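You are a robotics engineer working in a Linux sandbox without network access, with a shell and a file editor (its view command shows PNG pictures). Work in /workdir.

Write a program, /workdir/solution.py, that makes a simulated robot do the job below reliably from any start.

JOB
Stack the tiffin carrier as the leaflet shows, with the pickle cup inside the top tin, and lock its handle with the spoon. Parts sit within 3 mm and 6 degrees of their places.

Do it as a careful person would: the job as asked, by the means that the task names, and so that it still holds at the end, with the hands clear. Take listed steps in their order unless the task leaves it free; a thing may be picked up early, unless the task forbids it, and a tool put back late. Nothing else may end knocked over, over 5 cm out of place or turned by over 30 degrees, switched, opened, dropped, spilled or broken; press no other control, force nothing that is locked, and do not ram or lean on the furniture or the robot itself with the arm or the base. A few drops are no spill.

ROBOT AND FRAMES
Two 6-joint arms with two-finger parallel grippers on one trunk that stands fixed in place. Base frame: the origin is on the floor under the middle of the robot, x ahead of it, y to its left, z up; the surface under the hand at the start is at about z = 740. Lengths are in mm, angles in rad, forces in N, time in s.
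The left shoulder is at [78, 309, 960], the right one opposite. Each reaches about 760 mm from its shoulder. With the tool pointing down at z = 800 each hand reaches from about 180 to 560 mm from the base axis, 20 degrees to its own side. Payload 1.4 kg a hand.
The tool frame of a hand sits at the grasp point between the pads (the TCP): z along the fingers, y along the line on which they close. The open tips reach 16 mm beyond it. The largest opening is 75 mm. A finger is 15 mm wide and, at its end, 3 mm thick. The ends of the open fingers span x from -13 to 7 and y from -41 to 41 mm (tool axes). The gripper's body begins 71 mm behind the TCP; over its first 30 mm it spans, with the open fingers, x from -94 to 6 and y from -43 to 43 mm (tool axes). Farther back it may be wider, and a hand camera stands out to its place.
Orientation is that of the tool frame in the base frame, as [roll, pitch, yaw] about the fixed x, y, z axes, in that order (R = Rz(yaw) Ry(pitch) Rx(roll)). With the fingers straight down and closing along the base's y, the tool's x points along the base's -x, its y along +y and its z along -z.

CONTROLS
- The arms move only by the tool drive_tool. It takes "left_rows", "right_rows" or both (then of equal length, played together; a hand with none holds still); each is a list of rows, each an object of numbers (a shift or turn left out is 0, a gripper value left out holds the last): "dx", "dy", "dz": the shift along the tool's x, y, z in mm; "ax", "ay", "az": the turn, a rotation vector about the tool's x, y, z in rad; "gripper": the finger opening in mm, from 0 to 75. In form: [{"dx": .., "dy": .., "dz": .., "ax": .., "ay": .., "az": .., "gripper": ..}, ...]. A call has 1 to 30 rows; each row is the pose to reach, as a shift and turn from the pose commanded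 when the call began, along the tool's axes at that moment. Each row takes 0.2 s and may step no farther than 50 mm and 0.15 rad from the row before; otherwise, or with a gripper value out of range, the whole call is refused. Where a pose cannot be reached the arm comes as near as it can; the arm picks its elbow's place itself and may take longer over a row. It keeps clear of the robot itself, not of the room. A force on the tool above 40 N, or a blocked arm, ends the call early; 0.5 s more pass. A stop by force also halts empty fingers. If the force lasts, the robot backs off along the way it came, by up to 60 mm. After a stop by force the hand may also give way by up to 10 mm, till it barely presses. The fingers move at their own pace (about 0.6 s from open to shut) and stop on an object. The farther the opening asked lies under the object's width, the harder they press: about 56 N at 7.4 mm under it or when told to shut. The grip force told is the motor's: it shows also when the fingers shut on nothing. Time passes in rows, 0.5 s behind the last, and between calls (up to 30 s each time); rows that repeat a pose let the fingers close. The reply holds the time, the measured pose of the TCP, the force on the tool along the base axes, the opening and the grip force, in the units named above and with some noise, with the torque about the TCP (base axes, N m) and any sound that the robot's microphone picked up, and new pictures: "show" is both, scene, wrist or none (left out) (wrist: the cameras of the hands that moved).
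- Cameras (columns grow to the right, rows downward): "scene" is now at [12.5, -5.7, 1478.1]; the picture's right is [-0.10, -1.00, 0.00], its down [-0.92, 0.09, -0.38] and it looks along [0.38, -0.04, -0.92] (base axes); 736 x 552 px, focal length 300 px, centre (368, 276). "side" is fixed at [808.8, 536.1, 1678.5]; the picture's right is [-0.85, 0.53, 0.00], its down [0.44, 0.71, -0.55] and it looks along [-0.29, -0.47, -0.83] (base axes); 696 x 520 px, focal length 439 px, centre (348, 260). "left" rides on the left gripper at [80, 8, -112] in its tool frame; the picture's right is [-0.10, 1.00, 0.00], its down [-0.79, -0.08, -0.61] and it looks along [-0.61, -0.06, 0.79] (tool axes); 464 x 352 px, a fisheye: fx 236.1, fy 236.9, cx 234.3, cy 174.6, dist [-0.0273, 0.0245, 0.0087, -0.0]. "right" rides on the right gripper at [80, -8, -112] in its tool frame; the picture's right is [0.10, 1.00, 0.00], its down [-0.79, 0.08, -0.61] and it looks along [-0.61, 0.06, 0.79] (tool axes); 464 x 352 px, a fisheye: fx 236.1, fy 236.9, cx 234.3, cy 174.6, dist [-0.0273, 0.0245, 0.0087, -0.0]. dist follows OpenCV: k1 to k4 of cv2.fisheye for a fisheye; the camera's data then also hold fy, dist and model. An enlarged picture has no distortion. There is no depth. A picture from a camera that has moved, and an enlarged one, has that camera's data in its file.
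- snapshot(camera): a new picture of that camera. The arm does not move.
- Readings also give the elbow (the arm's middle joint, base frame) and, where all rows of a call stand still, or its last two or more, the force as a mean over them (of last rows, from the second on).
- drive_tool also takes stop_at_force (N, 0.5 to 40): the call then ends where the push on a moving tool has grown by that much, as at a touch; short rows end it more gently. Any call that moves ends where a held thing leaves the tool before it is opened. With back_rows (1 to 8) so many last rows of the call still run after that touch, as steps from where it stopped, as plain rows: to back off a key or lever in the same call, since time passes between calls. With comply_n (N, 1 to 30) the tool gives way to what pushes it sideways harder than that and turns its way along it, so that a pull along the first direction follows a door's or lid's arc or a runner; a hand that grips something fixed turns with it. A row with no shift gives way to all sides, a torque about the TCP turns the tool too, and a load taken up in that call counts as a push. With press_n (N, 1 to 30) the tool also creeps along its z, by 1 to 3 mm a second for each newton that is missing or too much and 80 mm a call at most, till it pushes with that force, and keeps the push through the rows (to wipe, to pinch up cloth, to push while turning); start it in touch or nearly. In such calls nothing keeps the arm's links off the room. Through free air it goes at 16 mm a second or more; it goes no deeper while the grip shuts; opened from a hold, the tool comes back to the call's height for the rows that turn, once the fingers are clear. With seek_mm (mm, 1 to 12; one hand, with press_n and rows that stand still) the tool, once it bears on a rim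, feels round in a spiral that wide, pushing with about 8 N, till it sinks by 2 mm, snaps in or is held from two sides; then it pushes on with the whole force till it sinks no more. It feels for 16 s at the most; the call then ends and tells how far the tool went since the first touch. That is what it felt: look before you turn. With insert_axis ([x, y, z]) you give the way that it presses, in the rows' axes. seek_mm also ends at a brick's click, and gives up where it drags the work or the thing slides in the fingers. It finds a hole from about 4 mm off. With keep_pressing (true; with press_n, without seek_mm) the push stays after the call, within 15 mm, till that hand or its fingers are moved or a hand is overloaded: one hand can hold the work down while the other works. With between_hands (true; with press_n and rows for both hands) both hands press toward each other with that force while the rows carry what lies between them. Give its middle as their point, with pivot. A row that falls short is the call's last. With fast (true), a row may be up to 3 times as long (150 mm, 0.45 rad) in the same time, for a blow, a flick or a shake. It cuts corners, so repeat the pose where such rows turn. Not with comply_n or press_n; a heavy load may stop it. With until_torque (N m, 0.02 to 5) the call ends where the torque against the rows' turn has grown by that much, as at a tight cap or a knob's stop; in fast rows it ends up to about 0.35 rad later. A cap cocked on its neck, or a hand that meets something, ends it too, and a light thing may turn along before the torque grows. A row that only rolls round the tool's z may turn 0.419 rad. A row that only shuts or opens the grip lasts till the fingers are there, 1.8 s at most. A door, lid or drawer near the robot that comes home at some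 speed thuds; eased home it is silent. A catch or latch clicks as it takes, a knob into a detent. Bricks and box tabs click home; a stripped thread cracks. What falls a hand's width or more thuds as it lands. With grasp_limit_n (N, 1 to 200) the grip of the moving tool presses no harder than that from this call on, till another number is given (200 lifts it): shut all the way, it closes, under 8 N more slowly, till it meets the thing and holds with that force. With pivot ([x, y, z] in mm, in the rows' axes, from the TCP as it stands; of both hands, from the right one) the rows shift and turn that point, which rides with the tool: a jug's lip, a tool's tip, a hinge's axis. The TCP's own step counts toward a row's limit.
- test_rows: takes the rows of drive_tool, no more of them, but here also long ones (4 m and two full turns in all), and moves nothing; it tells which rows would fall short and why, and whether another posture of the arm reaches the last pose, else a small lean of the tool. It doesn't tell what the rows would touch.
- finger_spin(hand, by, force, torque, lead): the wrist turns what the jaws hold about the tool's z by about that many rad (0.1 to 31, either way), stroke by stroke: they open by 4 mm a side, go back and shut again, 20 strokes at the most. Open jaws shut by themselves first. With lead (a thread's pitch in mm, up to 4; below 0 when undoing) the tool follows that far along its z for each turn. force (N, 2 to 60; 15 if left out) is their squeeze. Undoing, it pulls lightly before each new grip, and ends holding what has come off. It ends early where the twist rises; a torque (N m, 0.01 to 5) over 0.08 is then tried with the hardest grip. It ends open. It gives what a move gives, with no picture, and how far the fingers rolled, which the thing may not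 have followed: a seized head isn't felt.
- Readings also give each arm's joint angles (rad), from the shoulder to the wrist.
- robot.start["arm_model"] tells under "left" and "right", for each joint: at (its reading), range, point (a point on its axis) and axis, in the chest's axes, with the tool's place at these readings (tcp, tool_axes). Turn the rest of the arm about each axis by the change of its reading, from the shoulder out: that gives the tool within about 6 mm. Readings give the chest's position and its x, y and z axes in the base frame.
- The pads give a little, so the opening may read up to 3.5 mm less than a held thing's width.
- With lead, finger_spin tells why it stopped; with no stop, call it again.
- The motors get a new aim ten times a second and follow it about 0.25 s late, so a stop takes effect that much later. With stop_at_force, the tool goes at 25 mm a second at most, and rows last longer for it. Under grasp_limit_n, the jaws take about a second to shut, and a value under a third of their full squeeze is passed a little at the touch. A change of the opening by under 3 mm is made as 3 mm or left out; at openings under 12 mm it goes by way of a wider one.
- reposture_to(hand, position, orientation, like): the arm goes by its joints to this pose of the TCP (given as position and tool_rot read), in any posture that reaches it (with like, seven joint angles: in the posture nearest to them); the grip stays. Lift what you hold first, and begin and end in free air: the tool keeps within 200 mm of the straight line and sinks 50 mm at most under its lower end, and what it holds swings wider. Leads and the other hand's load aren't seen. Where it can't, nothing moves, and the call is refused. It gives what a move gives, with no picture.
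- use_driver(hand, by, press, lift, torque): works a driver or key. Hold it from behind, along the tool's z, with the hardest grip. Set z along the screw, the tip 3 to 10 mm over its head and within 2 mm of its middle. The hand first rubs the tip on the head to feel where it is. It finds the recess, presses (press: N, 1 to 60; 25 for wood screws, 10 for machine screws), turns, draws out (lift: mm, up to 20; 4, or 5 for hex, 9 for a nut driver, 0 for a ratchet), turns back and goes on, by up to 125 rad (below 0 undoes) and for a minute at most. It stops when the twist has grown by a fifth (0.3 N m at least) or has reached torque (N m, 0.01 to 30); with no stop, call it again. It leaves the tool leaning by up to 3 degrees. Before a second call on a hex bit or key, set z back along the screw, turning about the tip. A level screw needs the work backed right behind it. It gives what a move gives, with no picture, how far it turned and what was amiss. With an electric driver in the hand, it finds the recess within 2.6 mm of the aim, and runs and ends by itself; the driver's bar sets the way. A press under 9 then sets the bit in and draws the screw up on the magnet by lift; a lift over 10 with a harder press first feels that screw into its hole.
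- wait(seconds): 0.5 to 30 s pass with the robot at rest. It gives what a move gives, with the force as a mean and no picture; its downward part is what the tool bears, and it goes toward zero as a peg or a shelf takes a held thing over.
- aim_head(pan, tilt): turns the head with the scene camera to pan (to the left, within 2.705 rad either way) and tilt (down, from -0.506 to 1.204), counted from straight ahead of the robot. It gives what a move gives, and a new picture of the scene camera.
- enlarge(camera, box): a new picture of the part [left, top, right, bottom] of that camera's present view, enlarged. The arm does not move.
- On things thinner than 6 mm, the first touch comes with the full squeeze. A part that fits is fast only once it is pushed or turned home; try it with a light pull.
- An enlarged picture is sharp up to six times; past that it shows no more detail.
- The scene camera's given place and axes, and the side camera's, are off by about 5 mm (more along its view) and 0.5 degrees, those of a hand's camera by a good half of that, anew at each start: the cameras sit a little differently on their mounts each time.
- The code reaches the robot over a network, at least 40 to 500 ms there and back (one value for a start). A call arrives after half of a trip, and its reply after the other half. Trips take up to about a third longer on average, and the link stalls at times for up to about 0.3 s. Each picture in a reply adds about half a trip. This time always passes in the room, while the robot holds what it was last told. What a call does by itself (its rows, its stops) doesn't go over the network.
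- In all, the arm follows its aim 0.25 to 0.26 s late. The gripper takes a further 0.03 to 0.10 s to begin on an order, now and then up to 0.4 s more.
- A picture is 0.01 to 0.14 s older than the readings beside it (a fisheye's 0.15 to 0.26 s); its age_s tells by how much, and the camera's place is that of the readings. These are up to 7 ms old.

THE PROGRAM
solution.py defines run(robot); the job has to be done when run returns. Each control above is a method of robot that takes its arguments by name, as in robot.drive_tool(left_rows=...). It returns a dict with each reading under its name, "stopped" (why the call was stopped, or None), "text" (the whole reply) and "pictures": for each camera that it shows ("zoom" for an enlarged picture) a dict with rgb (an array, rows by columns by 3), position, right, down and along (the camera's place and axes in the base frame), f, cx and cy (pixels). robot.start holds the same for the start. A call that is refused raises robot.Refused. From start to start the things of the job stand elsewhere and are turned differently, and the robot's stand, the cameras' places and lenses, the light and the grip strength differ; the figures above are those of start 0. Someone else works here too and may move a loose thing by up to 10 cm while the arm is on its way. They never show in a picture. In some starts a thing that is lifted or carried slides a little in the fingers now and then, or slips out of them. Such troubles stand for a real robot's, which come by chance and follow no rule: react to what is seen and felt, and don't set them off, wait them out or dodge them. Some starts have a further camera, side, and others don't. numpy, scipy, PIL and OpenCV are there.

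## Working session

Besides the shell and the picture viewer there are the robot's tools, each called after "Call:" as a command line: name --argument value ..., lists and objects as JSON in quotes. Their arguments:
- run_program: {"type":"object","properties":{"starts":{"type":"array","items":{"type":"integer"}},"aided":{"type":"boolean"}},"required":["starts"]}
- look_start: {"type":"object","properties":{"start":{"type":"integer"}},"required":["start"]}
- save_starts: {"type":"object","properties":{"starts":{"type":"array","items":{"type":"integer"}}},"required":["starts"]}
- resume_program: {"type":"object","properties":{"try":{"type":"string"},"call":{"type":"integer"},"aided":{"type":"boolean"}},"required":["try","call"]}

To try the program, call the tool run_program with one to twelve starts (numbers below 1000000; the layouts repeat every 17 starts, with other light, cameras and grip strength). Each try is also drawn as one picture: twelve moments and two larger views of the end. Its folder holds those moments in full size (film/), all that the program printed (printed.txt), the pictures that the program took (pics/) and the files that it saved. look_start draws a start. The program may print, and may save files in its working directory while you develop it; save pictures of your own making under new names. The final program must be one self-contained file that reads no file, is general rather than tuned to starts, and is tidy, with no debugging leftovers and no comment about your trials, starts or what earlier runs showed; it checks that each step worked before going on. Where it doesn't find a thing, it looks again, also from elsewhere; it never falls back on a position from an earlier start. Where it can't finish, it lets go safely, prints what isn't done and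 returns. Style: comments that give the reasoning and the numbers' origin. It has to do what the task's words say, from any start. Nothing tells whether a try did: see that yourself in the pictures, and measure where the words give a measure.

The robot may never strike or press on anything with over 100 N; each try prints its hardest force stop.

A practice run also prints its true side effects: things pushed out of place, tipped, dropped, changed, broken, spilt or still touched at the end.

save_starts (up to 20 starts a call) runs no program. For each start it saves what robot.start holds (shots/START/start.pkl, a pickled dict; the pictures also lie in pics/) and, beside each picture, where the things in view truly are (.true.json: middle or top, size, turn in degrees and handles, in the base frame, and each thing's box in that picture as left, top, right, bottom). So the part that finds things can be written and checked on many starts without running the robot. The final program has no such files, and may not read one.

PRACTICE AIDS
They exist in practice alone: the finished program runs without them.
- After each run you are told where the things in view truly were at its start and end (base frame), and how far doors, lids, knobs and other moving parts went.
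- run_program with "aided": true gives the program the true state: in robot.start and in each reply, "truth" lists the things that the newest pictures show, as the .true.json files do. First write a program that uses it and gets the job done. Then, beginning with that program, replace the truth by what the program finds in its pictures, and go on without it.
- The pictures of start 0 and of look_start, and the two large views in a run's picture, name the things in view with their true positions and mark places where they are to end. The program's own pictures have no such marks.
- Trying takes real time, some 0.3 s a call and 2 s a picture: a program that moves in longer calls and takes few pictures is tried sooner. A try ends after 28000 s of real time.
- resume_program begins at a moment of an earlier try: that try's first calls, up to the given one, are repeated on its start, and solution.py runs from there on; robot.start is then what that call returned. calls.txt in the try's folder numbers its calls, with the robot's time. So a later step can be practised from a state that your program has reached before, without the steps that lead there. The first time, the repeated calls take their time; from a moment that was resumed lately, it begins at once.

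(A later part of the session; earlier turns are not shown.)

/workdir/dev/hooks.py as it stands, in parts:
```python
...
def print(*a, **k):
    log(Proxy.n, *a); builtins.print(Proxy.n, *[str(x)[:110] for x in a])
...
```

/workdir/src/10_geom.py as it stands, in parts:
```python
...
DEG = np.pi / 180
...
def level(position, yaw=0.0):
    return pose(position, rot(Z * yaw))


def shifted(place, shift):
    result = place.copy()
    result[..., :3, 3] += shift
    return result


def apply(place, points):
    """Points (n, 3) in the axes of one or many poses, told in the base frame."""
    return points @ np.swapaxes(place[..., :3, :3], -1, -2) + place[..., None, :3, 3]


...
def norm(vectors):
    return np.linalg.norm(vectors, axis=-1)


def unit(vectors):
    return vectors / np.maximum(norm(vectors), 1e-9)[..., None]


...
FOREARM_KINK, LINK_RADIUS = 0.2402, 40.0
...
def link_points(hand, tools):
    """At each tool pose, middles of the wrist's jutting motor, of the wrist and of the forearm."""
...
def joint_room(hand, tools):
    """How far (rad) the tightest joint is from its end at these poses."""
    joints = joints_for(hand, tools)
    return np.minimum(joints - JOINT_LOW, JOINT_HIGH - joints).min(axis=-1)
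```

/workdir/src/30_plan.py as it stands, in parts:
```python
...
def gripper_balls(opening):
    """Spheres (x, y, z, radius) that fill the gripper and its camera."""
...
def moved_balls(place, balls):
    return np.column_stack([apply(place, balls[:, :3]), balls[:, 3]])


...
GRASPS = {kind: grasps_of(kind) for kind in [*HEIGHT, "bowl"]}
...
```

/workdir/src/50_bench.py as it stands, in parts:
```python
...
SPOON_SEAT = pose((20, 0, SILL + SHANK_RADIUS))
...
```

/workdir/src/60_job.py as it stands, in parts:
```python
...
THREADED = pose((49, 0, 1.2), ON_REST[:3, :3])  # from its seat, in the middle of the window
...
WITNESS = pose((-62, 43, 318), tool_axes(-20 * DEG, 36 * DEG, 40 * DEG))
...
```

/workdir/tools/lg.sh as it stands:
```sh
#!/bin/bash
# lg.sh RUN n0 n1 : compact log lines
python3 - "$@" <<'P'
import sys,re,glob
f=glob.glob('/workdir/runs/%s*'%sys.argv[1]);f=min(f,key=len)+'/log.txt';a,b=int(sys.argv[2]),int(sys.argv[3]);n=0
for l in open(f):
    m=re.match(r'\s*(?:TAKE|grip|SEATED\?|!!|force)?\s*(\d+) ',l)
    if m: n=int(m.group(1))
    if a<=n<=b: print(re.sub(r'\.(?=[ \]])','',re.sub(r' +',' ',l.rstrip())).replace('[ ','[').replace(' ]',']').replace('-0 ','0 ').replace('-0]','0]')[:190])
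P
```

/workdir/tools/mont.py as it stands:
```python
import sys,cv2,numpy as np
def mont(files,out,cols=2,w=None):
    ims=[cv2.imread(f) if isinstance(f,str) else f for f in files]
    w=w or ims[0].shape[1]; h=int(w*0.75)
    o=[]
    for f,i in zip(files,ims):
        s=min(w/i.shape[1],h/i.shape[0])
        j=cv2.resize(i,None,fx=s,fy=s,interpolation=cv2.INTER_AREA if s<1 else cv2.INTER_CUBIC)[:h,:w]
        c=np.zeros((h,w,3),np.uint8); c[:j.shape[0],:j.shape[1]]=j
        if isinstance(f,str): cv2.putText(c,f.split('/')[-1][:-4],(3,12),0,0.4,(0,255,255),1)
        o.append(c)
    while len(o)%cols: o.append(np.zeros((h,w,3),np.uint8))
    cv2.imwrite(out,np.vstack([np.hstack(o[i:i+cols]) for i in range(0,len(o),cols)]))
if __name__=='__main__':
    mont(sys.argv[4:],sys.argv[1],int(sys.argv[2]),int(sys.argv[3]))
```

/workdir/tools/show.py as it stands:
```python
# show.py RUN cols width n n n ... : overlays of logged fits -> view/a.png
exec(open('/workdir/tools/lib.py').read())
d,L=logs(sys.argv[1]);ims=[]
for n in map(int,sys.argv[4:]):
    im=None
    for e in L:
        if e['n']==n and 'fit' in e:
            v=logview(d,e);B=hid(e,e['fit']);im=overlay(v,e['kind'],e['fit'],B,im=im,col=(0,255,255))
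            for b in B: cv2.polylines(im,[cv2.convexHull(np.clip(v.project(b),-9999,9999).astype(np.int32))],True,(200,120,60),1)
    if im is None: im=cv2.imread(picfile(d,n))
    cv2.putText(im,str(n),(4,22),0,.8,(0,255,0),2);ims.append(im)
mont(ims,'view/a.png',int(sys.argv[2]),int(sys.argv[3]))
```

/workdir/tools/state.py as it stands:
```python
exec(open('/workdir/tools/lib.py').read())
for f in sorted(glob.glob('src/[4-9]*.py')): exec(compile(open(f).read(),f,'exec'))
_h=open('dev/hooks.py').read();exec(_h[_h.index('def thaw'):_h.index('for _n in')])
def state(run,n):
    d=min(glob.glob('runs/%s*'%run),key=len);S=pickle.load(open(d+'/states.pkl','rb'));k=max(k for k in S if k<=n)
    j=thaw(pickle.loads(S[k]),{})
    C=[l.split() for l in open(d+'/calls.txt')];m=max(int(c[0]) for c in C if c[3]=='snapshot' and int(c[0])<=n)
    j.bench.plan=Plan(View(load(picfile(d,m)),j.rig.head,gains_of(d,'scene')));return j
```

```bash
cd /workdir; cat > /tmp/t.py <<'E'
exec(open('/workdir/tools/state.py').read())
def allballs(h,T,o): return np.vstack([moved_balls(T,gripper_balls(o)),np.pad(link_points(h,T[None])[0],((0,0),(0,1)),constant_values=LINK_RADIUS)])
cam=apply(WITNESS,np.array([[80,8,-112.]]))[0];print(cam, unit(cam-[0,0,157]))
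u=unit(cam-[0,0,157])
for name,W in (('now',WITNESS),('ray30',shifted(WITNESS,30*u)),('ray45',shifted(WITNESS,45*u)),('-x25',shifted(WITNESS,-25*X))):
  for x,y in ((397,-53),(345,70)):
    F=level((x,y,740),np.arctan2(y,x-12)-np.pi/2);A=allballs('left',F@W,75);o=[]
    for g in GRASPS['bowl']:
        if g.family[0]==0:
            T=F@SPOON_SEAT@g.tool;B=allballs('right',T,27);D=norm(A[:,None,:3]-B[None,:,:3])-A[:,3:]-B[:,3];i,j=np.unravel_index(D.argmin(),D.shape)
            o.append(round(D.min()))
    o2=[]
    for g in GRASPS['spoon']:
        T=F@SPOON_SEAT@THREADED@g.tool
        if joint_room('right',T[None]).min()>0.14:
            B=allballs('right',T,15);D=norm(A[:,None,:3]-B[None,:,:3])-A[:,3:]-B[:,3];o2.append((round(g.family[1]/DEG),round(D.min())))
    print(name,(x,y),o,'room %.2f'%joint_room('left',(F@W)[None]).min(),{l:min(d for k,d in o2 if k==l) for l,_ in o2})
E
python3 /tmp/t.py; tools/lg.sh 044_start110 440 650 | grep -v spoon_in_posts | cut -c1-170
```

```text
[-192.2   67.1  356.5] [-0.7  0.2  0.7]
now (397, -53) [26, 55, 88, 114] room 0.54 {10: 39, 20: 74, 30: 99, 0: 6}
now (345, 70) [27, 57, 90, 114] room 0.68 {30: 99, 10: 41, 20: 76, 0: 10}
ray30 (397, -53) [52, 78, 110, 139] room 0.48 {10: 61, 20: 95, 30: 125, 0: 32}
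ray30 (345, 70) [53, 80, 111, 139] room 0.61 {30: 125, 10: 63, 20: 97, 0: 35}
ray45 (397, -53) [66, 90, 122, 152] room 0.46 {10: 73, 20: 106, 30: 137, 0: 46}
ray45 (345, 70) [67, 92, 123, 152] room 0.57 {30: 137, 10: 75, 20: 108, 0: 49}
-x25 (397, -53) [49, 79, 113, 138] room 0.48 {10: 64, 20: 98, 30: 124, 0: 31}
-x25 (345, 70) [51, 81, 114, 138] room 0.60 {30: 124, 10: 66, 20: 101, 0: 34}
 440 sight_part lid in tin 0.98/0.48 [350.5 1.6 869.5] t0.4 y-94 d[-1.6 2.7 1.1] r[0.3 0.2 0] F[2 2 2] T 354 1 868 y14 t0
 441 watch handle 0.97/0.54 [352 -3.2 921.8] t0.6 y86 d[-0.4 0.4 0.7] r[0.1 0 -0.3] F[2 2 2] T 355 -1 921 y-94 t1
 441 watch frame 0.83/0.37 [350.7 -1 740.4] t0.2 y-94 d[0.1 0.1 0] r[0 0 0] F[2 2 2] T 353 2 740 y-94 t0
 443 sight_load handle 0.87/0.76 [351 -1.3 921.2] t0.4 y86 d[0 0 0] r[0 0 0] F[1 1 0] T 354 1 921 y-93 t0
 in hand off [1.2 -0.1 0.2] [-0.1 0.3 -0.1]
 444 sight_part lid in tin 0.96/0.50 [351.9 -0.7 868.6] t0.2 y-94 d[-0.2 0.2 0.2] r[0.2 0 0] F[1 1 0] T 354 1 868 y14 t0
 445 watch handle 0.99/0.55 [350.9 -1.2 921.8] t0.3 y86 d[-0.4 0.2 0.8] r[0.2 0 0.1] F[1 1 0] T 354 1 921 y-93 t0
 445 watch frame 0.81/0.36 [350.7 -1 740.4] t0.2 y-94 d[0 0 0] r[0 0 0] F[1 1 0] T 353 2 740 y-94 t0
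 447 sight_load handle 0.81/0.71 [350.7 -2.1 909] t0.6 y86 d[0.2 -0.3 0.3] r[-0.2 -0.6 -0.1] F[2 2 1] T 353 1 907 y-93 t1
 in hand off [1.4 -0.2 -0.1] [0.6 0.4 -0.1]
 448 sight_part lid in tin 0.96/0.50 [352.1 -0.6 869.6] t0.4 y-94 d[-0.1 0.4 1.1] r[0.4 -0.1 0] F[2 2 1] T 354 1 868 y14 t0
 449 watch handle 0.94/0.52 [350.2 -1.8 908.3] t0.5 y86 d[-0.7 0.3 0.4] r[0.4 0.2 0.2] F[2 2 1] T 353 1 907 y-93 t1
 449 watch frame 0.78/0.33 [350.6 -1.1 740.4] t0.2 y-94 d[-0.1 -0.1 0] r[0 0 0] F[2 2 1] T 353 2 740 y-94 t0
 451 sight_load handle 0.74/0.64 [350.9 -1.1 896.4] t0.4 y86 d[-0.1 0.1 -0.1] r[0.1 0.3 0.1] F[1 1 0] T 353 2 896 y-93 t1
 in hand off [1.3 -0.1 0] [0.3 0.4 -0.1]
 452 sight_part lid in tin 0.96/0.50 [352.2 -1 868.4] t0.3 y-94 d[0.1 0.1 -0.1] r[0.3 0.2 0] F[1 1 0] T 354 1 868 y14 t0
 453 watch handle 0.96/0.52 [350.1 -0.6 897.2] t0.4 y86 d[-0.5 0.4 0.7] r[0.2 0.1 0] F[1 1 0] T 353 2 896 y-93 t1
 453 watch frame 0.79/0.32 [350.8 -1 740.4] t0.2 y-94 d[0.2 0.1 0] r[0 0 0] F[1 1 0] T 353 2 740 y-94 t0
 grip 455 75 -> 74.9 shift [-2.8 -10.6 -3.9] skew [-1.1 2.4 -0.5] sag [-0.4 -1 -3.1 0.9 0.5 -0.9] F [0.6 -0.1 0.8]
 459 examine frame 0.82/0.55 [350.7 -1 740.4] t0.1 y-94 d[-0.2 0.1 0.1] r[0 0 0.2] F[2 -1 1] T 353 2 740 y-94 t0
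 460 examine handle 0.81/0.81 [349.9 -0.2 891] t0.5 y-94 d[-1.2 0.7 2.5] r[0 0.3 0.2] F[2 -1 1] T 354 2 888 y-94 t0
SEATED? 460 7 handle [-1.2 0.7 2.5] [0 0.3 0.2]
 -> True
 462 examine spoon 0.28/0.28 [765.8 -381.8 761] t15.0 y-87 d[0.8 0.2 0] r[0 0 3] F[2 -1 1] T 181 210 761 y-90 t15
 463 examine spoon 0.30/0.30 [612 861.9 744.5] t1.0 y-179 d[-16.8 -17.4 0] r[0 0 -1.4] F[2 -1 1] T 181 210 761 y-90 t15
 464 examine spoon 0.29/0.29 [501.8 862.3 744.5] t1.0 y-179 d[11.2 -16.9 0] r[0 0 -1.7] F[2 -1 1] T 181 210 761 y-90 t15
 465 examine spoon 0.15/0.15 [741.1 249.4 744.5] t1.0 y179 d[-4.2 2.3 0] r[0 0 -0.6] F[2 -1 1] T 181 210 761 y-90 t15
 467 sight_part handle 0.87/0.57 [351.6 11.2 891.5] t0.5 y-92 d[0.4 11.5 3] r[0.3 -0.4 1.3] F[-2 -3 -2] T 354 2 888 y-94 t0
 469 examine spoon on table 0.74/0.74 [180.1 202.6 768.6] t16.9 y-90 d[0.1 -6.4 7.6] r[-0.5 -1.9 0.2] F[-2 -3 -2] T 181 210 761 y-90 t15
TAKE 470 t=755 spoon right [179.6 208.5 761] -> [346.7 -69.7 899.2] lean 30 cost 3.5 [-15 -45 -52.5]
 grip 471 15 -> 15.4 shift [0 0 0] skew [0 0 0] sag [0 -0.1 -0.4 0.1 0.1 -0.1] F [1.6 -0.8 0.5]
 473 sight_part spoon on table 0.96/0.96 [173.6 222.1 769] t16.3 y-89 d[-6 13.6 8] r[2.2 -1.2 0.6] F[-4 -5 1] T 181 210 761 y-90 t15
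 477 sight_part spoon on table 0.93/0.93 [180.2 210.2 763.7] t15.0 y-90 d[0.6 1.7 2.7] r[0.4 0 -0.4] F[-1 0 0] T 181 210 761 y-90 t15
 480 sight_part spoon on table 0.85/0.85 [179.5 207.8 761.4] t15.0 y-91 d[-0.1 -0.7 0.4] r[0.1 0 -1] F[2 3 0] T 181 209 761 y-91 t15
 482 sight_part spoon on table 0.83/0.83 [179.1 207.6 761.1] t15.2 y-90 d[-0.5 -1 0.1] r[0 -0.2 -0.6] F[2 3 0] T 181 207 761 y-91 t15
 484 sight_part spoon on table 0.84/0.84 [178.9 207.5 761] t14.9 y-90 d[-0.7 -1 0] r[0 0.1 -0.7] F[-1 -1 0] T 181 206 761 y-92 t15
 grip 485 0 -> 3.4 shift [8.1 -10.7 -9.7] skew [-2.7 1.3 2] sag [0.2 -1.7 -3.9 5.2 -1.8 0.8] F [-0.8 -1.7 0.8]
 488 sight_load spoon 0.77/0.36 [202.5 209.9 793.2] t12.6 y-97 d[7.2 2.7 3.5] r[4.3 2.6 -7.6] F[-2 0 -2] T 194 206 790 y-92 t13
 in hand off [-5.1 -3.6 -4.8] [-0.7 -8.1 4.3]
 grip 491 75 -> 74.6 shift [0 0 0] skew [0 0 0] sag [-0.5 0.1 -1.6 0.3 -0.2 0.7] F [-0.7 -0.4 0]
 493 sight_part handle 0.73/0.73 [355 -1.9 891] t0.1 y-93 d[3.7 -1.5 2.5] r[-0.1 0 0.8] F[0 0 -2] T 354 2 888 y-94 t0
 495 sight_part handle 0.71/0.71 [351.2 -0.6 888.7] t0.1 y-93 d[0 -0.3 0.2] r[-0.1 0 0.1] F[-3 2 -2] T 354 2 888 y-94 t0
 496 sight_load spoon 0.93/0.44 [336.3 -217.3 902.8] t50.7 y-93 d[-0.5 0.6 -1.9] r[-0.7 1.4 0.4] F[-3 2 -2] T 333 -224 896 y-91 t50
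 in hand off [-5 -3 -2.9] [-2.1 -7.4 4.5]
 497 watch spoon 0.75/0.47 [326.5 -224.4 902.7] t49.8 y-91 d[-9.9 -7.1 -0.1] r[-5.1 1.4 1.9] F[-3 2 -2] T 333 -224 896 y-91 t50
 499 sight_load spoon 0.87/0.40 [338 -186 900.9] t52.7 y-93 d[-0.2 -0.9 -0.8] r[-1.7 -0.3 0.2] F[2 -1 2] T 345 -185 893 y-93 t52
 in hand off [-3.9 -2.8 -2.5] [-2 -5.6 4.1]
 500 watch spoon 0.85/0.53 [338.3 -186.3 900.2] t51.0 y-93 d[0.3 -0.3 -0.7] r[1.6 1.6 -0.2] F[2 -1 2] T 345 -185 893 y-93 t52
 501 stereo spoon 0.77/0.50 [341.7 -187.7 894.4] t46.8 y-94 d[3.4 -1.4 -5.8] r[-1.1 4.2 -0.7] F[2 -1 2] T 345 -185 893 y-93 t52
 tip [67.1 3.1 -6.4] bowl [246 2.2 -1.5] rot [47 -1.6 0.4] shown 115
 501 watch frame 0.82/0.55 [350.6 -1 740.4] t0.1 y-94 d[0 -0.1 0] r[0 0 0] F[2 -1 2] T 353 2 740 y-94 t0
 503 watch spoon 0.87/0.49 [338.4 -180.2 901.8] t51.7 y-94 d[-0.6 0 0.4] r[0 0.1 0] F[3 0 1] T 343 -178 899 y-93 t57
 504 stereo spoon 0.73/0.43 [339 -180.7 900.6] t51.7 y-94 d[0.6 -0.5 -1.1] r[0.2 0 0.1] F[3 0 1] T 342 -178 899 y-93 t57
 tip [60.1 -0.7 2.6] bowl [239.1 -0.2 2.6] rot [51.9 0.1 0.1] shown 105
 504 watch frame 0.83/0.55 [350.7 -1 740.4] t0.1 y-94 d[0 0.1 0] r[0 0 0] F[3 0 1] T 353 2 740 y-94 t0
 509 watch spoon 0.86/0.47 [339 -170.2 897.4] t52.2 y-93 d[-0.6 -2 0.3] r[2 -0.1 1.1] F[-1 -1 -1] T 343 -167 895 y-94 t58
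 510 stereo spoon 0.75/0.40 [340.3 -170.8 895.2] t52.2 y-93 d[1.2 -0.6 -2.2] r[-1 0 -0.6] F[-1 -1 -1] T 343 -167 895 y-94 t58
 tip [50.3 -0.3 -3] bowl [229.3 0.5 -2.7] rot [52.3 0 0.3] shown 85
 510 watch frame 0.82/0.55 [350.8 0.2 740.4] t0.1 y-94 d[0.2 1.2 0] r[0 0 0] F[-1 -1 -1] T 354 3 740 y-94 t0
510 Trying again: the spoon doesn't line up with its place
 grip 521 15 -> 14.6 shift [8.1 -10.7 -9.7] skew [-2.7 1.3 2] sag [7 -8.3 4.3 -11.2 3.9 -6.7] F [0.1 0.8 0.1]
 !! 524 None ["right hand out of reach, approached as far as the arm can: row 2 (row 2: the arm would meet the robot's body; short by 39.0 mm and 0.0 rad)"]
524 Trying again: the right arm was stopped: out of reach
 reposture 526 [180.1 203.7 882.4] [181.8, 203.0, 879.4] None
 528 examine frame 0.84/0.56 [350.8 0.1 740.5] t0.1 y-94 d[0 -0.1 0.1] r[0 0 0.1] F[-1 3 -2] T 354 3 740 y-94 t0
 531 examine spoon 0.28/0.28 [765.8 -381.8 761] t15.0 y-87 d[0.8 0.2 0] r[0 0 3] F[-1 3 -2] T 178 205 763 y-87 t15
 532 examine spoon 0.16/0.16 [742.2 249.6 744.5] t1.0 y179 d[-3.1 2.5 0] r[0 0 -0.7] F[-1 3 -2] T 178 205 763 y-87 t15
 533 examine spoon 0.28/0.28 [594.2 861.8 744.5] t1.0 y-179 d[2.3 -17.4 0] r[0 0 -1.5] F[-1 3 -2] T 178 205 763 y-87 t15
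 534 examine spoon 0.24/0.24 [646.9 335.6 744.5] t1.0 y-84 d[-0.2 -0.5 0] r[0 0 -1.3] F[-1 3 -2] T 178 205 763 y-87 t15
 grip 535 75 -> 74.9 shift [0 0 0] skew [0 0 0] sag [1.8 -2.1 1.1 -2.8 1 -1.7] F [-1.3 2 -1.8]
 537 sight_part handle 0.84/0.54 [352 12.8 891.7] t0.6 y-92 d[0.6 12 3.1] r[0.5 -0.4 1.2] F[-2 -3 -2] T 354 4 888 y-94 t0
 539 examine spoon on table 0.73/0.73 [178.6 187 786.4] t21.5 y-87 d[1.6 -16 25.4] r[-1.5 -6.5 0.7] F[-2 -3 -2] T 178 205 763 y-87 t15
TAKE 540 t=896 spoon right [176.8 206.6 761] -> [346.8 -68.6 899.3] lean 30 cost 5.4 [-15 -45 -52.5]
 grip 541 15 -> 15.1 shift [0 0 0] skew [0 0 0] sag [0.4 -0.5 0.3 -0.7 0.2 -0.4] F [1.5 0.2 -0.3]
 543 sight_part spoon on table 0.93/0.93 [171.4 218.9 772] t17.3 y-87 d[-5.4 12.3 11] r[5 -1.3 0.3] F[-3 -5 1] T 178 205 763 y-87 t15
 545 sight_part spoon on table 0.93/0.93 [175.5 209.4 764.2] t14.9 y-87 d[-1.3 2.7 3.2] r[0.2 0.1 -0.1] F[2 3 0] T 178 205 763 y-87 t15
 547 sight_part spoon on table 0.93/0.93 [177 206.4 761.2] t14.9 y-87 d[0.2 -0.2 0.2] r[0 0.1 0] F[-2 -4 1] T 178 205 763 y-87 t15
 552 sight_part spoon on table 0.81/0.81 [177.3 207 761.1] t15.1 y-87 d[0.5 0.4 0.1] r[-0.1 -0.1 -0.2] F[0 0 0] T 178 205 763 y-88 t15
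 !! 555 None ["right hand out of reach, approached as far as the arm can: row 1 (row 1: the arm would meet the robot's body; short by 7.0 mm and 0.017 rad)"]
555 Trying again: the right arm was stopped: out of reach
 reposture 558 [182.4 188.6 841.7] [181.4, 187.5, 838.7] None
 560 examine frame 0.85/0.57 [350.8 0.1 740.6] t0.1 y-94 d[0 0 0.1] r[0 0 0] F[2 -2 2] T 354 3 740 y-94 t0
 563 examine spoon 0.28/0.28 [765.8 -381.8 761] t15.0 y-87 d[0.8 0.2 0] r[0 0 3] F[2 -2 2] T 178 204 763 y-88 t15
 564 examine spoon 0.30/0.30 [580.5 861.8 744.5] t1.0 y-179 d[-8.4 -17.4 0] r[0 0 -1.6] F[2 -2 2] T 178 204 763 y-88 t15
 565 examine spoon 0.17/0.17 [742.1 249.4 744.5] t1.0 y179 d[-3.2 2.4 0] r[0 0 -0.8] F[2 -2 2] T 178 204 763 y-88 t15
 566 examine spoon 0.23/0.23 [647.4 335.6 744.5] t1.0 y-84 d[0.2 -0.4 0] r[0 0 -1] F[2 -2 2] T 178 204 763 y-88 t15
 grip 567 75 -> 74.9 shift [0 0 0] skew [0 0 0] sag [2.9 -4.7 2.6 1.6 -0.7 -0.8] F [1 -1.6 1.6]
 569 sight_part handle 0.85/0.49 [350.8 12.8 894.2] t2.3 y-92 d[-0.6 12.1 5.4] r[2.2 0.7 2] F[0 -1 0] T 354 4 888 y-94 t0
 571 examine spoon on table 0.77/0.77 [185.3 181.7 780.5] t24.2 y-88 d[2.3 -15.3 19.5] r[-4.8 -8.8 2.2] F[0 -1 0] T 178 204 763 y-88 t15
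TAKE 572 t=957 spoon right [184.7 195.8 761] -> [346.8 -68.7 899.3] lean 30 cost 4.4 [-30 -37.5]
 grip 573 15 -> 15.4 shift [0 0 0] skew [0 0 0] sag [0.7 -1.2 0.7 0.4 -0.2 -0.2] F [0.8 -1 -0.5]
 575 sight_part spoon on table 0.95/0.77 [172.1 218 773.9] t17.2 y-87 d[-12.5 22.2 12.9] r[4.9 -1.3 1.1] F[-1 -3 0] T 178 204 763 y-88 t15
 579 sight_part spoon on table 0.95/0.95 [183.7 198.6 764.5] t14.9 y-89 d[-0.9 2.8 3.5] r[0.5 0.1 -0.5] F[0 -3 0] T 178 204 763 y-88 t15
 581 sight_part spoon on table 0.95/0.95 [183.7 196 761.8] t15.1 y-88 d[-0.9 0.2 0.8] r[0.1 0 0.2] F[0 2 -1] T 178 204 763 y-88 t15
 584 sight_part spoon on table 0.95/0.95 [184.7 195.5 760.8] t14.9 y-88 d[0.1 -0.3 -0.2] r[-0.1 0.1 0] F[0 -2 0] T 178 204 763 y-88 t15
 !! 586 None ["right hand out of reach, approached as far as the arm can: row 3 (row 3: the arm would meet the robot's body; short by 4.0 mm and 0.017 rad)"]
586 Trying again: the right arm was stopped: out of reach
 reposture 589 [183.7 194.8 849.8] [182.8, 195.1, 846.7] None
 591 examine frame 0.85/0.57 [350.7 0.1 740.7] t0.1 y-94 d[0 0 0.1] r[0 0 0] F[2 -1 1] T 354 3 740 y-94 t0
 594 examine spoon 0.28/0.28 [765.8 -381.8 761] t15.0 y-87 d[0.8 0.2 0] r[0 0 3] F[2 -1 1] T 178 204 764 y-88 t45
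 595 examine spoon 0.16/0.16 [742.2 249.5 744.5] t1.0 y179 d[-3.1 2.5 0] r[0 0 -0.6] F[2 -1 1] T 178 204 764 y-88 t45
 596 examine spoon 0.30/0.30 [585.2 861.8 744.5] t1.0 y-179 d[-3.6 -17.5 0] r[0 0 -1.6] F[2 -1 1] T 178 204 764 y-88 t45
 597 examine spoon 0.23/0.23 [647 335.7 744.5] t1.0 y-84 d[-0.1 -0.3 0] r[0 0 -1.3] F[2 -1 1] T 178 204 764 y-88 t45
 grip 598 75 -> 74.9 shift [0 0 0] skew [0 0 0] sag [0.2 -3.2 -0.3 -0.2 -0.8 -0.6] F [1 0.3 0.7]
 600 sight_part handle 0.84/0.53 [352.3 12.8 891.7] t0.5 y-92 d[1 12 3] r[0.3 -0.4 1] F[-2 -2 0] T 354 4 888 y-94 t0
 602 examine spoon on table 0.63/0.63 [176.8 197.4 768.4] t35.0 y-88 d[-0.2 -2.6 7.4] r[3.4 -19.8 -0.6] F[-2 -2 0] T 178 204 764 y-88 t45
TAKE 603 t=1015 spoon right [176.3 203.1 761] -> [346.8 -68.7 899.4] lean 30 cost 6.8 [-15 -45 -52.5]
 grip 604 15 -> 15.4 shift [0 0 0] skew [0 0 0] sag [0 -0.8 -0.1 -0.1 -0.2 -0.2] F [1.4 0.4 0.9]
 606 sight_part spoon on table 0.59/0.59 [168.8 227 767.8] t37.5 y-85 d[-7.5 24 6.8] r[3.4 -22.2 2.4] F[-6 -7 1] T 178 204 764 y-88 t45
606 Trying again: the spoon isn't where it was
 609 examine frame 0.83/0.56 [350.7 0.2 740.7] t0.1 y-94 d[0 0 0.1] r[0 0 0] F[0 1 -2] T 354 3 740 y-94 t0
 612 examine spoon 0.28/0.28 [765.8 -381.8 761] t15.0 y-87 d[0.8 0.2 0] r[0 0 3] F[0 1 -2] T 178 204 764 y-88 t45
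 613 examine spoon 0.15/0.15 [742.1 249.3 744.5] t1.0 y180 d[-3.2 2.2 0] r[0 0 -0.4] F[0 1 -2] T 178 204 764 y-88 t45
 614 examine spoon 0.29/0.29 [612.1 861.9 744.5] t1.0 y-179 d[-16.6 -17.4 0] r[0 0 -1.4] F[0 1 -2] T 178 204 764 y-88 t45
 615 examine spoon 0.24/0.24 [647.3 335.8 744.5] t1.0 y-84 d[0.1 -0.3 0] r[0 0 -1.1] F[0 1 -2] T 178 204 764 y-88 t45
 grip 616 75 -> 74.9 shift [0 0 0] skew [0 0 0] sag [0 -0.2 0 0 -0.1 0] F [-0.3 1.9 -1]
 618 sight_part handle 0.86/0.49 [350.4 13.2 894.1] t2.4 y-91 d[-0.9 12.4 5.2] r[2.3 0.7 2] F[-3 -2 -1] T 354 4 888 y-94 t0
 620 examine spoon on table 0.68/0.68 [184.5 189 766.6] t36.7 y-88 d[1.5 -8 5.6] r[-1.4 -21.7 2.1] F[-3 -2 -1] T 178 204 764 y-88 t45
TAKE 621 t=1054 spoon right [184.3 193 761] -> [346.7 -68.6 899.5] lean 20 cost 4.7 [-30 -37.5]
 grip 622 15 -> 14.9 shift [0 0 0] skew [0 0 0] sag [0 0 0 0 0 0] F [0.8 -1.3 0.4]
 624 sight_part spoon on table 0.27/0.17 [153.2 168.3 727.1] t15.1 y-83 d[-31.1 -24.7 -33.9] r[-1.6 -0.1 5.4] F[-3 -5 0] T 178 204 764 y-88 t45
624 Trying again: the spoon isn't where it was
 627 examine frame 0.83/0.56 [350.7 0.2 740.8] t0.1 y-94 d[0 0 0.1] r[0 0 0] F[1 0 0] T 354 3 740 y-94 t0
 630 examine spoon 0.28/0.28 [765.8 -381.8 761] t15.0 y-87 d[0.8 0.2 0] r[0 0 3] F[1 0 0] T 178 204 764 y-88 t45
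 631 examine spoon 0.16/0.16 [742.2 249.2 744.5] t1.0 y179 d[-3.2 2.1 0] r[0 0 -0.9] F[1 0 0] T 178 204 764 y-88 t45
 632 examine spoon 0.30/0.30 [610.4 861.7 744.5] t1.0 y-179 d[-15.2 -17.5 0] r[0 0 -1.5] F[1 0 0] T 178 204 764 y-88 t45
 633 examine spoon 0.24/0.24 [647.4 335.7 744.5] t1.0 y-84 d[0.2 -0.4 0] r[0 0 -1] F[1 0 0] T 178 204 764 y-88 t45
 grip 634 75 -> 74.9 shift [0 0 0] skew [0 0 0] sag [0 0 0 0 0 0] F [1.9 0 -0.2]
 636 sight_part handle 0.90/0.51 [350.7 12.7 893.8] t2.1 y-92 d[-0.6 11.9 4.9] r[2.1 0.5 1.8] F[-3 -3 -1] T 354 4 888 y-94 t0
 638 examine spoon on table 0.64/0.64 [183 190.5 765.6] t35.9 y-88 d[0 -3.5 4.6] r[-0.2 -20.9 -0.4] F[-3 -3 -1] T 178 204 764 y-88 t45
TAKE 639 t=1091 spoon right [182.8 193.8 761] -> [346.7 -68.6 899.5] lean 20 cost 4.7 [-15 -45 -52.5]
 grip 640 15 -> 15.4 shift [0 0 0] skew [0 0 0] sag [0 0 0 0 0 0] F [1.6 -0.9 0.5]
 642 sight_part spoon on table 0.50/0.31 [165.8 187 760.1] t14.9 y-84 d[-17 -6.8 -0.9] r[-0.7 0 3.9] F[-4 -5 0] T 178 204 764 y-88 t45
 644 sight_part spoon on table 0.50/0.47 [184.8 190 768.6] t15.0 y-87 d[2 -3.8 7.6] r[-0.4 0 1] F[-1 -3 0] T 178 204 764 y-88 t45
647 Not done, as the spoon isn't where it was Still to go on: spoon.
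```

```bash
cd /workdir
python3 tools/show.py 044_start110 2 640 477 480 484 488; sed -n 475,486p runs/044_start110/calls.txt | cut -c1-150
```

```text
475 769.4 s drive_tool
476 771.8 s drive_tool
477 771.9 s enlarge
478 774.0 s drive_tool
479 776.4 s drive_tool
480 776.5 s enlarge
481 779.7 s drive_tool
482 779.9 s enlarge
483 783.0 s drive_tool
484 783.1 s enlarge
485 785.1 s drive_tool
486 786.8 s drive_tool
```

View /workdir/view/a.png

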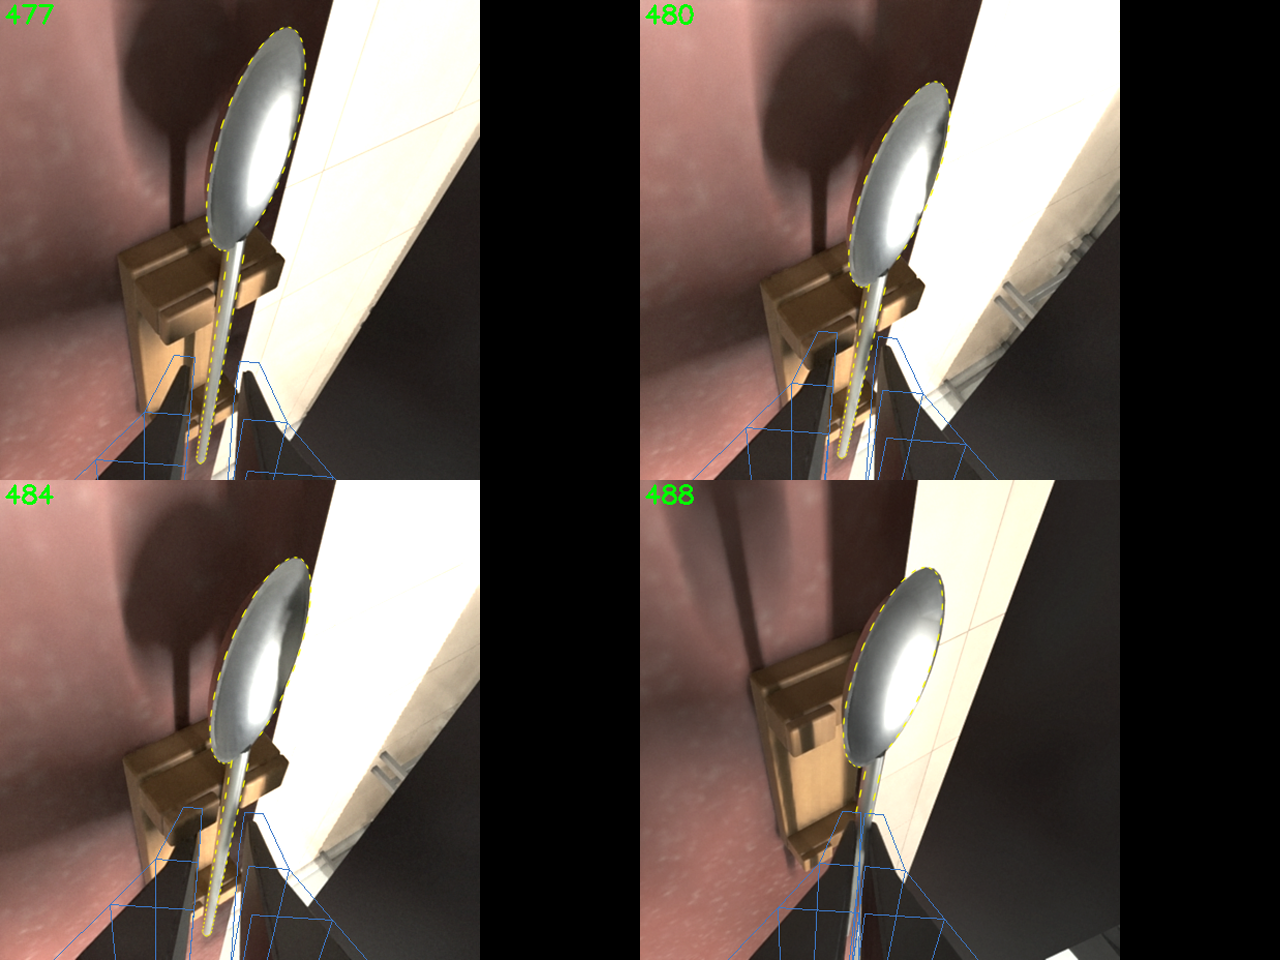

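```bash
cd /workdir; cat dev/hooks.py | head -120; cat tools/lib.py
```

```text
# DEV HOOKS
import pickle, time, traceback, sys, builtins, base64
np.set_printoptions(precision=1, suppress=True, linewidth=200)
LOG = []; STATES = {}; _logf = []
def log(*a):
    if not _logf: _logf.append(open('log.txt', 'w'))
    builtins.print(*a, file=_logf[0], flush=True)
def print(*a, **k):
    log(Proxy.n, *a); builtins.print(Proxy.n, *[str(x)[:110] for x in a])
class Proxy:
    n = 0; t = 0.0; last = None; F = np.zeros(3); truth = {}
    def __init__(s, r): s.r = r; s.start = r.start; s.Refused = r.Refused
    def __getattr__(s, k):
        f = getattr(s.r, k)
        def g(**a):
            out = f(**a); Proxy.n += 1; Proxy.last = out
            if out.get('time'): Proxy.t = out['time']
            if k == 'reposture_to': log('   reposture', Proxy.n, np.array(a['position']), out[a['hand'] + '_position'], out['stopped'])
            if k == 'drive_tool':
                h = 'left' if 'left_rows' in a else 'right'
                Proxy.F = np.array(out[h + '_wrist_force'])
                odd = [l for l in out['text'].split('\n') if 'out of reach' in l or not l.startswith(('left', 'right', 'chest', 'head', 'time', 'stops so far'))]
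                if out['stopped'] or odd: log('   !!', Proxy.n, out['stopped'], odd)
                if norm(Proxy.F) > 12: log('   force', Proxy.n, Proxy.F, out[h + '_position'])
            return out
        return g
NAMES = {'tiffin frame': 'frame', 'tiffin tin': 'tin', 'tin lid': 'lid', 'pickle cup': 'cup', 'carrying handle': 'handle', 'locking spoon': 'spoon'}
def true_of(kind, place):
    kind = kind.split()[0]
    T = [t for t in (Proxy.last or {}).get('truth') or [] if NAMES.get(t['name']) == kind]
    if not T: return ''
    t = min(T, key=lambda t: norm(np.array(t['centre']) - place[:3, 3] - Z * HEIGHT[kind] / 2))
    return 'T %d %d %.0f y%d t%d' % (*t['centre'][:2], t['centre'][2] - t['size'][2] / 2 * (kind != 'spoon'), t['yaw'], t['tilt'])
def note(who, kind, guess, view, fit, a=(), k={}):
    LOG.append(dict(n=getattr(view, 'n', Proxy.n), who=who, kind=kind, guess=guess, cam=view.place, a=a, k=k, fit=fit.place, share=fit.share, truth=(Proxy.last or {}).get('truth')))
    d, r = offset(guess, fit.place)
    log(' %3d %-10s %-6s %.2f/%.2f %s t%.1f y%.0f d%s r%s F%s %s' % (Proxy.n, who, kind, fit.share, fit.seen, fit.place[:3, 3], tilt_of(fit.place) / DEG, yaw_of(fit.place) / DEG, d, r / DEG, np.rint(Proxy.F).astype(int), true_of(kind, fit.place)))
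_locate = locate
def locate(kind, guess, view, span, spread=FREE, turn=8 * DEG, riders=(), bodies=()):
    fit = _locate(kind, guess, view, span, spread, turn, riders, bodies)
    note(sys._getframe(1).f_code.co_name, kind, guess, view, fit, (span, spread, turn), dict(riders=riders, bodies=bodies))
    return fit
_triangulate = triangulate
def triangulate(place, sights, span, spread):
    fit = _triangulate(place, sights, span, spread)
    note('stereo', 'spoon', place, sights[1][1], fit, (span, spread), dict(bodies=sights[1][2]))
    if JOB:
        P = inv(JOB[0].bench.spoon_seat()) @ fit.place
        log('       tip', apply(P, -100 * X[None])[0], 'bowl', apply(P, BOWL * X[None])[0], 'rot', rotvec(P[:3, :3]) / DEG, 'shown %.0f' % shank_shown(fit.place[None], *sights[1][1:])[0])
    return fit
JOB = []
def after(cls, name, f):
    o = getattr(cls, name)
    def g(*a, **k):
        r = o(*a, **k); f(r, *a, **k); return r
    setattr(cls, name, g)
def before(cls, name, f):
    o = getattr(cls, name)
    def g(*a, **k):
        f(*a, **k); return o(*a, **k)
    setattr(cls, name, g)
SUMMARY = []
before(Job, "achieve", lambda s, *a: JOB.insert(0, s))
def _take(s, m, *a, **k):
    SUMMARY.append('%s@%d' % (m.part.kind[:3], Proxy.n))
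    log('TAKE', Proxy.n, 't=%.0f' % Proxy.t, m.part.kind, m.hand, m.part.place[:3, 3], '->', m.goal[:3, 3], 'lean %.0f cost %.1f' % (m.grasp.family[1] / DEG, m.cost), np.array(m.grasp.family[0]))
before(Job, 'close_on', _take)
after(Rig, 'enlarged', lambda r, *a, **k: setattr(r, 'n', Proxy.n))
after(Arm, 'grip', lambda r, s, o, **k: log('   grip', Proxy.n, o, '->', s.opening, 'shift', s.shift, 'skew', s.skew / DEG, 'sag', s.sag * 1000, 'F', Proxy.F))
after(Arm, 'seen_at', lambda r, s, t: LOG.append(dict(n=Proxy.n, who='seen', hand=s.hand, reading=s.reading, tool=t, load=s.load and s.load.kind)))
after(Job, 'sight_load', lambda r, s, arm: log('     in hand off', *[v * k for v, k in zip(offset(inv(arm.load.grasp.tool), arm.load.in_hand), (1, 1 / DEG))]))
before(Bench, 'accept', lambda s, p: log('SEATED?', Proxy.n, len(s.layers), p.kind, *[v * k for v, k in zip(offset(s.seat(), p.place), (1, 1 / DEG))]))
after(Bench, 'accept', lambda r, s, p: (SUMMARY.append('ok' if r else 'NO'), log('   ->', r)))
def freeze(o, memo):
    if isinstance(o, (Plan, Proxy)): return None
    if isinstance(o, dict): return {k: (('shape', v.shape) if k == 'rgb' else freeze(v, memo)) for k, v in o.items() if k not in ('pictures', 'truth')}
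    if isinstance(o, list): return [freeze(v, memo) for v in o]
    if type(o).__name__ in globals() and hasattr(o, '__dict__'):
        if id(o) not in memo:
            memo[id(o)] = d = {'__c': type(o).__name__}; d.update(freeze(o.__dict__, memo))
        return memo[id(o)]
    return o
def thaw(o, memo):
    if isinstance(o, list): return [thaw(v, memo) for v in o]
    if not isinstance(o, dict): return o
    if '__c' not in o: return {k: (np.zeros(v[1], np.uint8) if k == 'rgb' else thaw(v, memo)) for k, v in o.items()}
    if id(o) not in memo:
        c = globals()[o['__c']]; memo[id(o)] = x = c.__new__(c); x.__dict__.update({k: thaw(v, memo) for k, v in o.items() if k != '__c'})
    return memo[id(o)]
for _n in ('add_layer', 'lock'):
    if hasattr(Job, _n): before(Job, _n, lambda s, *a: STATES.__setitem__(Proxy.n, pickle.dumps(freeze(s, {}))))
def revive(robot, blob, n):
    job = thaw(pickle.loads(base64.b64decode(blob)), {}); job.rig.robot = robot; Proxy.n = n
    if not hasattr(job.rig, 'gains'): job.rig.gains = dict(scene=1, left=1, right=1)
    job.bench.plan = Plan(job.rig.overview()); return job
_run = run
def run(robot):
    try: _run(Proxy(robot))
    except Exception: builtins.print(traceback.format_exc()[-700:]); log(traceback.format_exc())
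    pickle.dump(LOG, open('log.pkl', 'wb')); pickle.dump(STATES, open('states.pkl', 'wb'))
    builtins.print(' '.join(SUMMARY), 'cpu %.0f' % time.process_time())
import pickle,json,time,glob,sys,os
os.chdir('/workdir')
for f in sorted(glob.glob('src/[1-3]*.py')): exec(compile(open(f).read(),f,'exec'))
np.set_printoptions(precision=1,suppress=True,linewidth=190)
sys.path.insert(0,'tools')
from mont import mont
def load(f):
    j=json.load(open(f[:-4]+'.json'));j['rgb']=cv2.imread(f)[...,::-1].copy();return j
def view_of(f):
    p=load(f);return View(p,camera_place(p),white_balance(p))
def overlay(view,kind,place,bodies=(),im=None,k=1,col=(0,255,0)):
    if im is None:
        im=np.clip(view.rgb[...,::-1]*1.2,0,255).astype(np.uint8).copy()
        if k!=1: im=cv2.resize(im,None,fx=k,fy=k,interpolation=cv2.INTER_CUBIC)
    d=Drawn(kind,place,view,bodies)
    for p,a in zip(d.pixels,d.along):
        q=lambda x:tuple(np.rint(((x+.5)*k-.5)*16).astype(int).tolist())
        cv2.line(im,q(p-a*.6),q(p+a*.6),col,1,cv2.LINE_AA,4)
    return im
def cal(kind):
    return [(P,View(load(f),C),f) for k,P,f,C in pickle.load(open('tools/cal.pkl','rb')) if k==kind]
FLAT=(50,50,.01,1e-4,1e-4,.3)
def crop(im,view,pts,k=1,m=10):
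    p=view.project(pts)*k;a=np.maximum(p.min(0)-m,0).astype(int);b=(p.max(0)+m).astype(int);return im[a[1]:b[1],a[0]:b[0]]
def sharp_score(kind,C,spread=FLAT):
    s=0
    for P,v,*b in C:
        b=b[0] if b and not isinstance(b[0],str) else []
        fit=refine(kind,P,[(v,b)],spread,(1.6,1.0,.8));d=Drawn(kind,fit.place,v,b);sc=v.scale_at(d.points.mean(0))
        o,h=find_steps(v,d,1.2*sc);s+=np.mean((h>0)/(1+(o/sc/.3)**2))
    return s/len(C)
def tune(kind,make,p,C,spread=FLAT,steps=(.6,.3,.15)):
    def ev(p):
        EDGES[kind]=lambda eye:make(eye,**p);return sharp_score(kind,C,spread)
    best=ev(p);print(round(best,3))
    for st in steps:
        for rep in range(3):
            ch=False
            for k in p:
                for sg in(1,-1):
                    moved=False
                    while True:
                        q={**p,k:round(p[k]+sg*st,2)};e=ev(q)
                        if e>best+1e-4: best,p,ch,moved=e,q,True,True
                        else: break
                    if moved: break
            if not ch: break
    print(round(best,3),p);ev(p);return p
def logs(run):
    d=min(glob.glob('runs/%s*'%run),key=len);return d,pickle.load(open(d+'/log.pkl','rb'))
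def logview(d,e): return View(load('%s/pics/%03d_zoom.png'%(d,e['n'])),e['cam'])
def hid(e,P): return [apply(P,b) for b in e['k'].get('riders',())]+list(e['k'].get('bodies',()))
def plot(series,w=600,h=450,title=''):
    im=np.full((h,w,3),255,np.uint8);A=np.vstack([np.c_[x,y] for x,y in series]);lo,hi=A.min(0),A.max(0);hi=hi+1e-9
    f=lambda p:(((p-lo)/(hi-lo)*[w-60,50-h])+[45,h-25]).astype(np.int32)
    for ax in(0,1):
        st=10**np.floor(np.log10((hi-lo)[ax]/2));st*=1 if (hi-lo)[ax]/st<10 else 2
        for g in np.arange(np.ceil(lo[ax]/st)*st,hi[ax],st):
            a,b=lo.copy(),hi.copy();a[ax]=b[ax]=g;cv2.line(im,f(a),f(b),(220,220,220));cv2.putText(im,'%g'%round(g,4),f(a)+([-8,15] if ax==0 else [-40,4]),0,.4,(0,0,0))
    for (x,y),c in zip(series,itertools.cycle([(200,0,0),(0,150,0),(0,0,220),(0,150,200),(150,0,150)])):
        P=f(np.c_[x,y]);cv2.polylines(im,[P],False,c,1,cv2.LINE_AA)
        for p in P: cv2.circle(im,p,2,c,-1)
    cv2.putText(im,title,(60,16),0,.5,(0,0,0));return im
def picfile(d,n):
    C=[l.split() for l in open(d+'/calls.txt')];C=[int(c[0]) for c in C if c[3] in('enlarge','snapshot','aim_head')]
    F=sorted((f for f in glob.glob(d+'/pics/*.png') if '/000_' not in f),key=lambda f:int(f.split('/')[-1].split('_')[0]));return F[C.index(n)-len(C)]
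_G={}
def gains_of(d,cam):
    if (d,cam) not in _G:
        f=sorted(glob.glob(d+'/pics/00?_%s.png'%cam));_G[d,cam]=white_balance(load(f[0])) if f else 1
    return _G[d,cam]
def which_cam(d,e):
    if e['cam'][2,3]>1300: return 'scene'
    if e['who']=='stereo': return 'left'
    if d not in _G: _G[d]=[x for x in pickle.load(open(d+'/log.pkl','rb')) if x['who']=='seen']
    return min(_G[d],key=lambda x:abs(x['n']-e['n'])+abs(norm(x['reading'][:3,3]-e['cam'][:3,3])-138)/10)['hand']
def logview(d,e): return View(load(picfile(d,e['n'])),e['cam'],gains_of(d,which_cam(d,e)))
```

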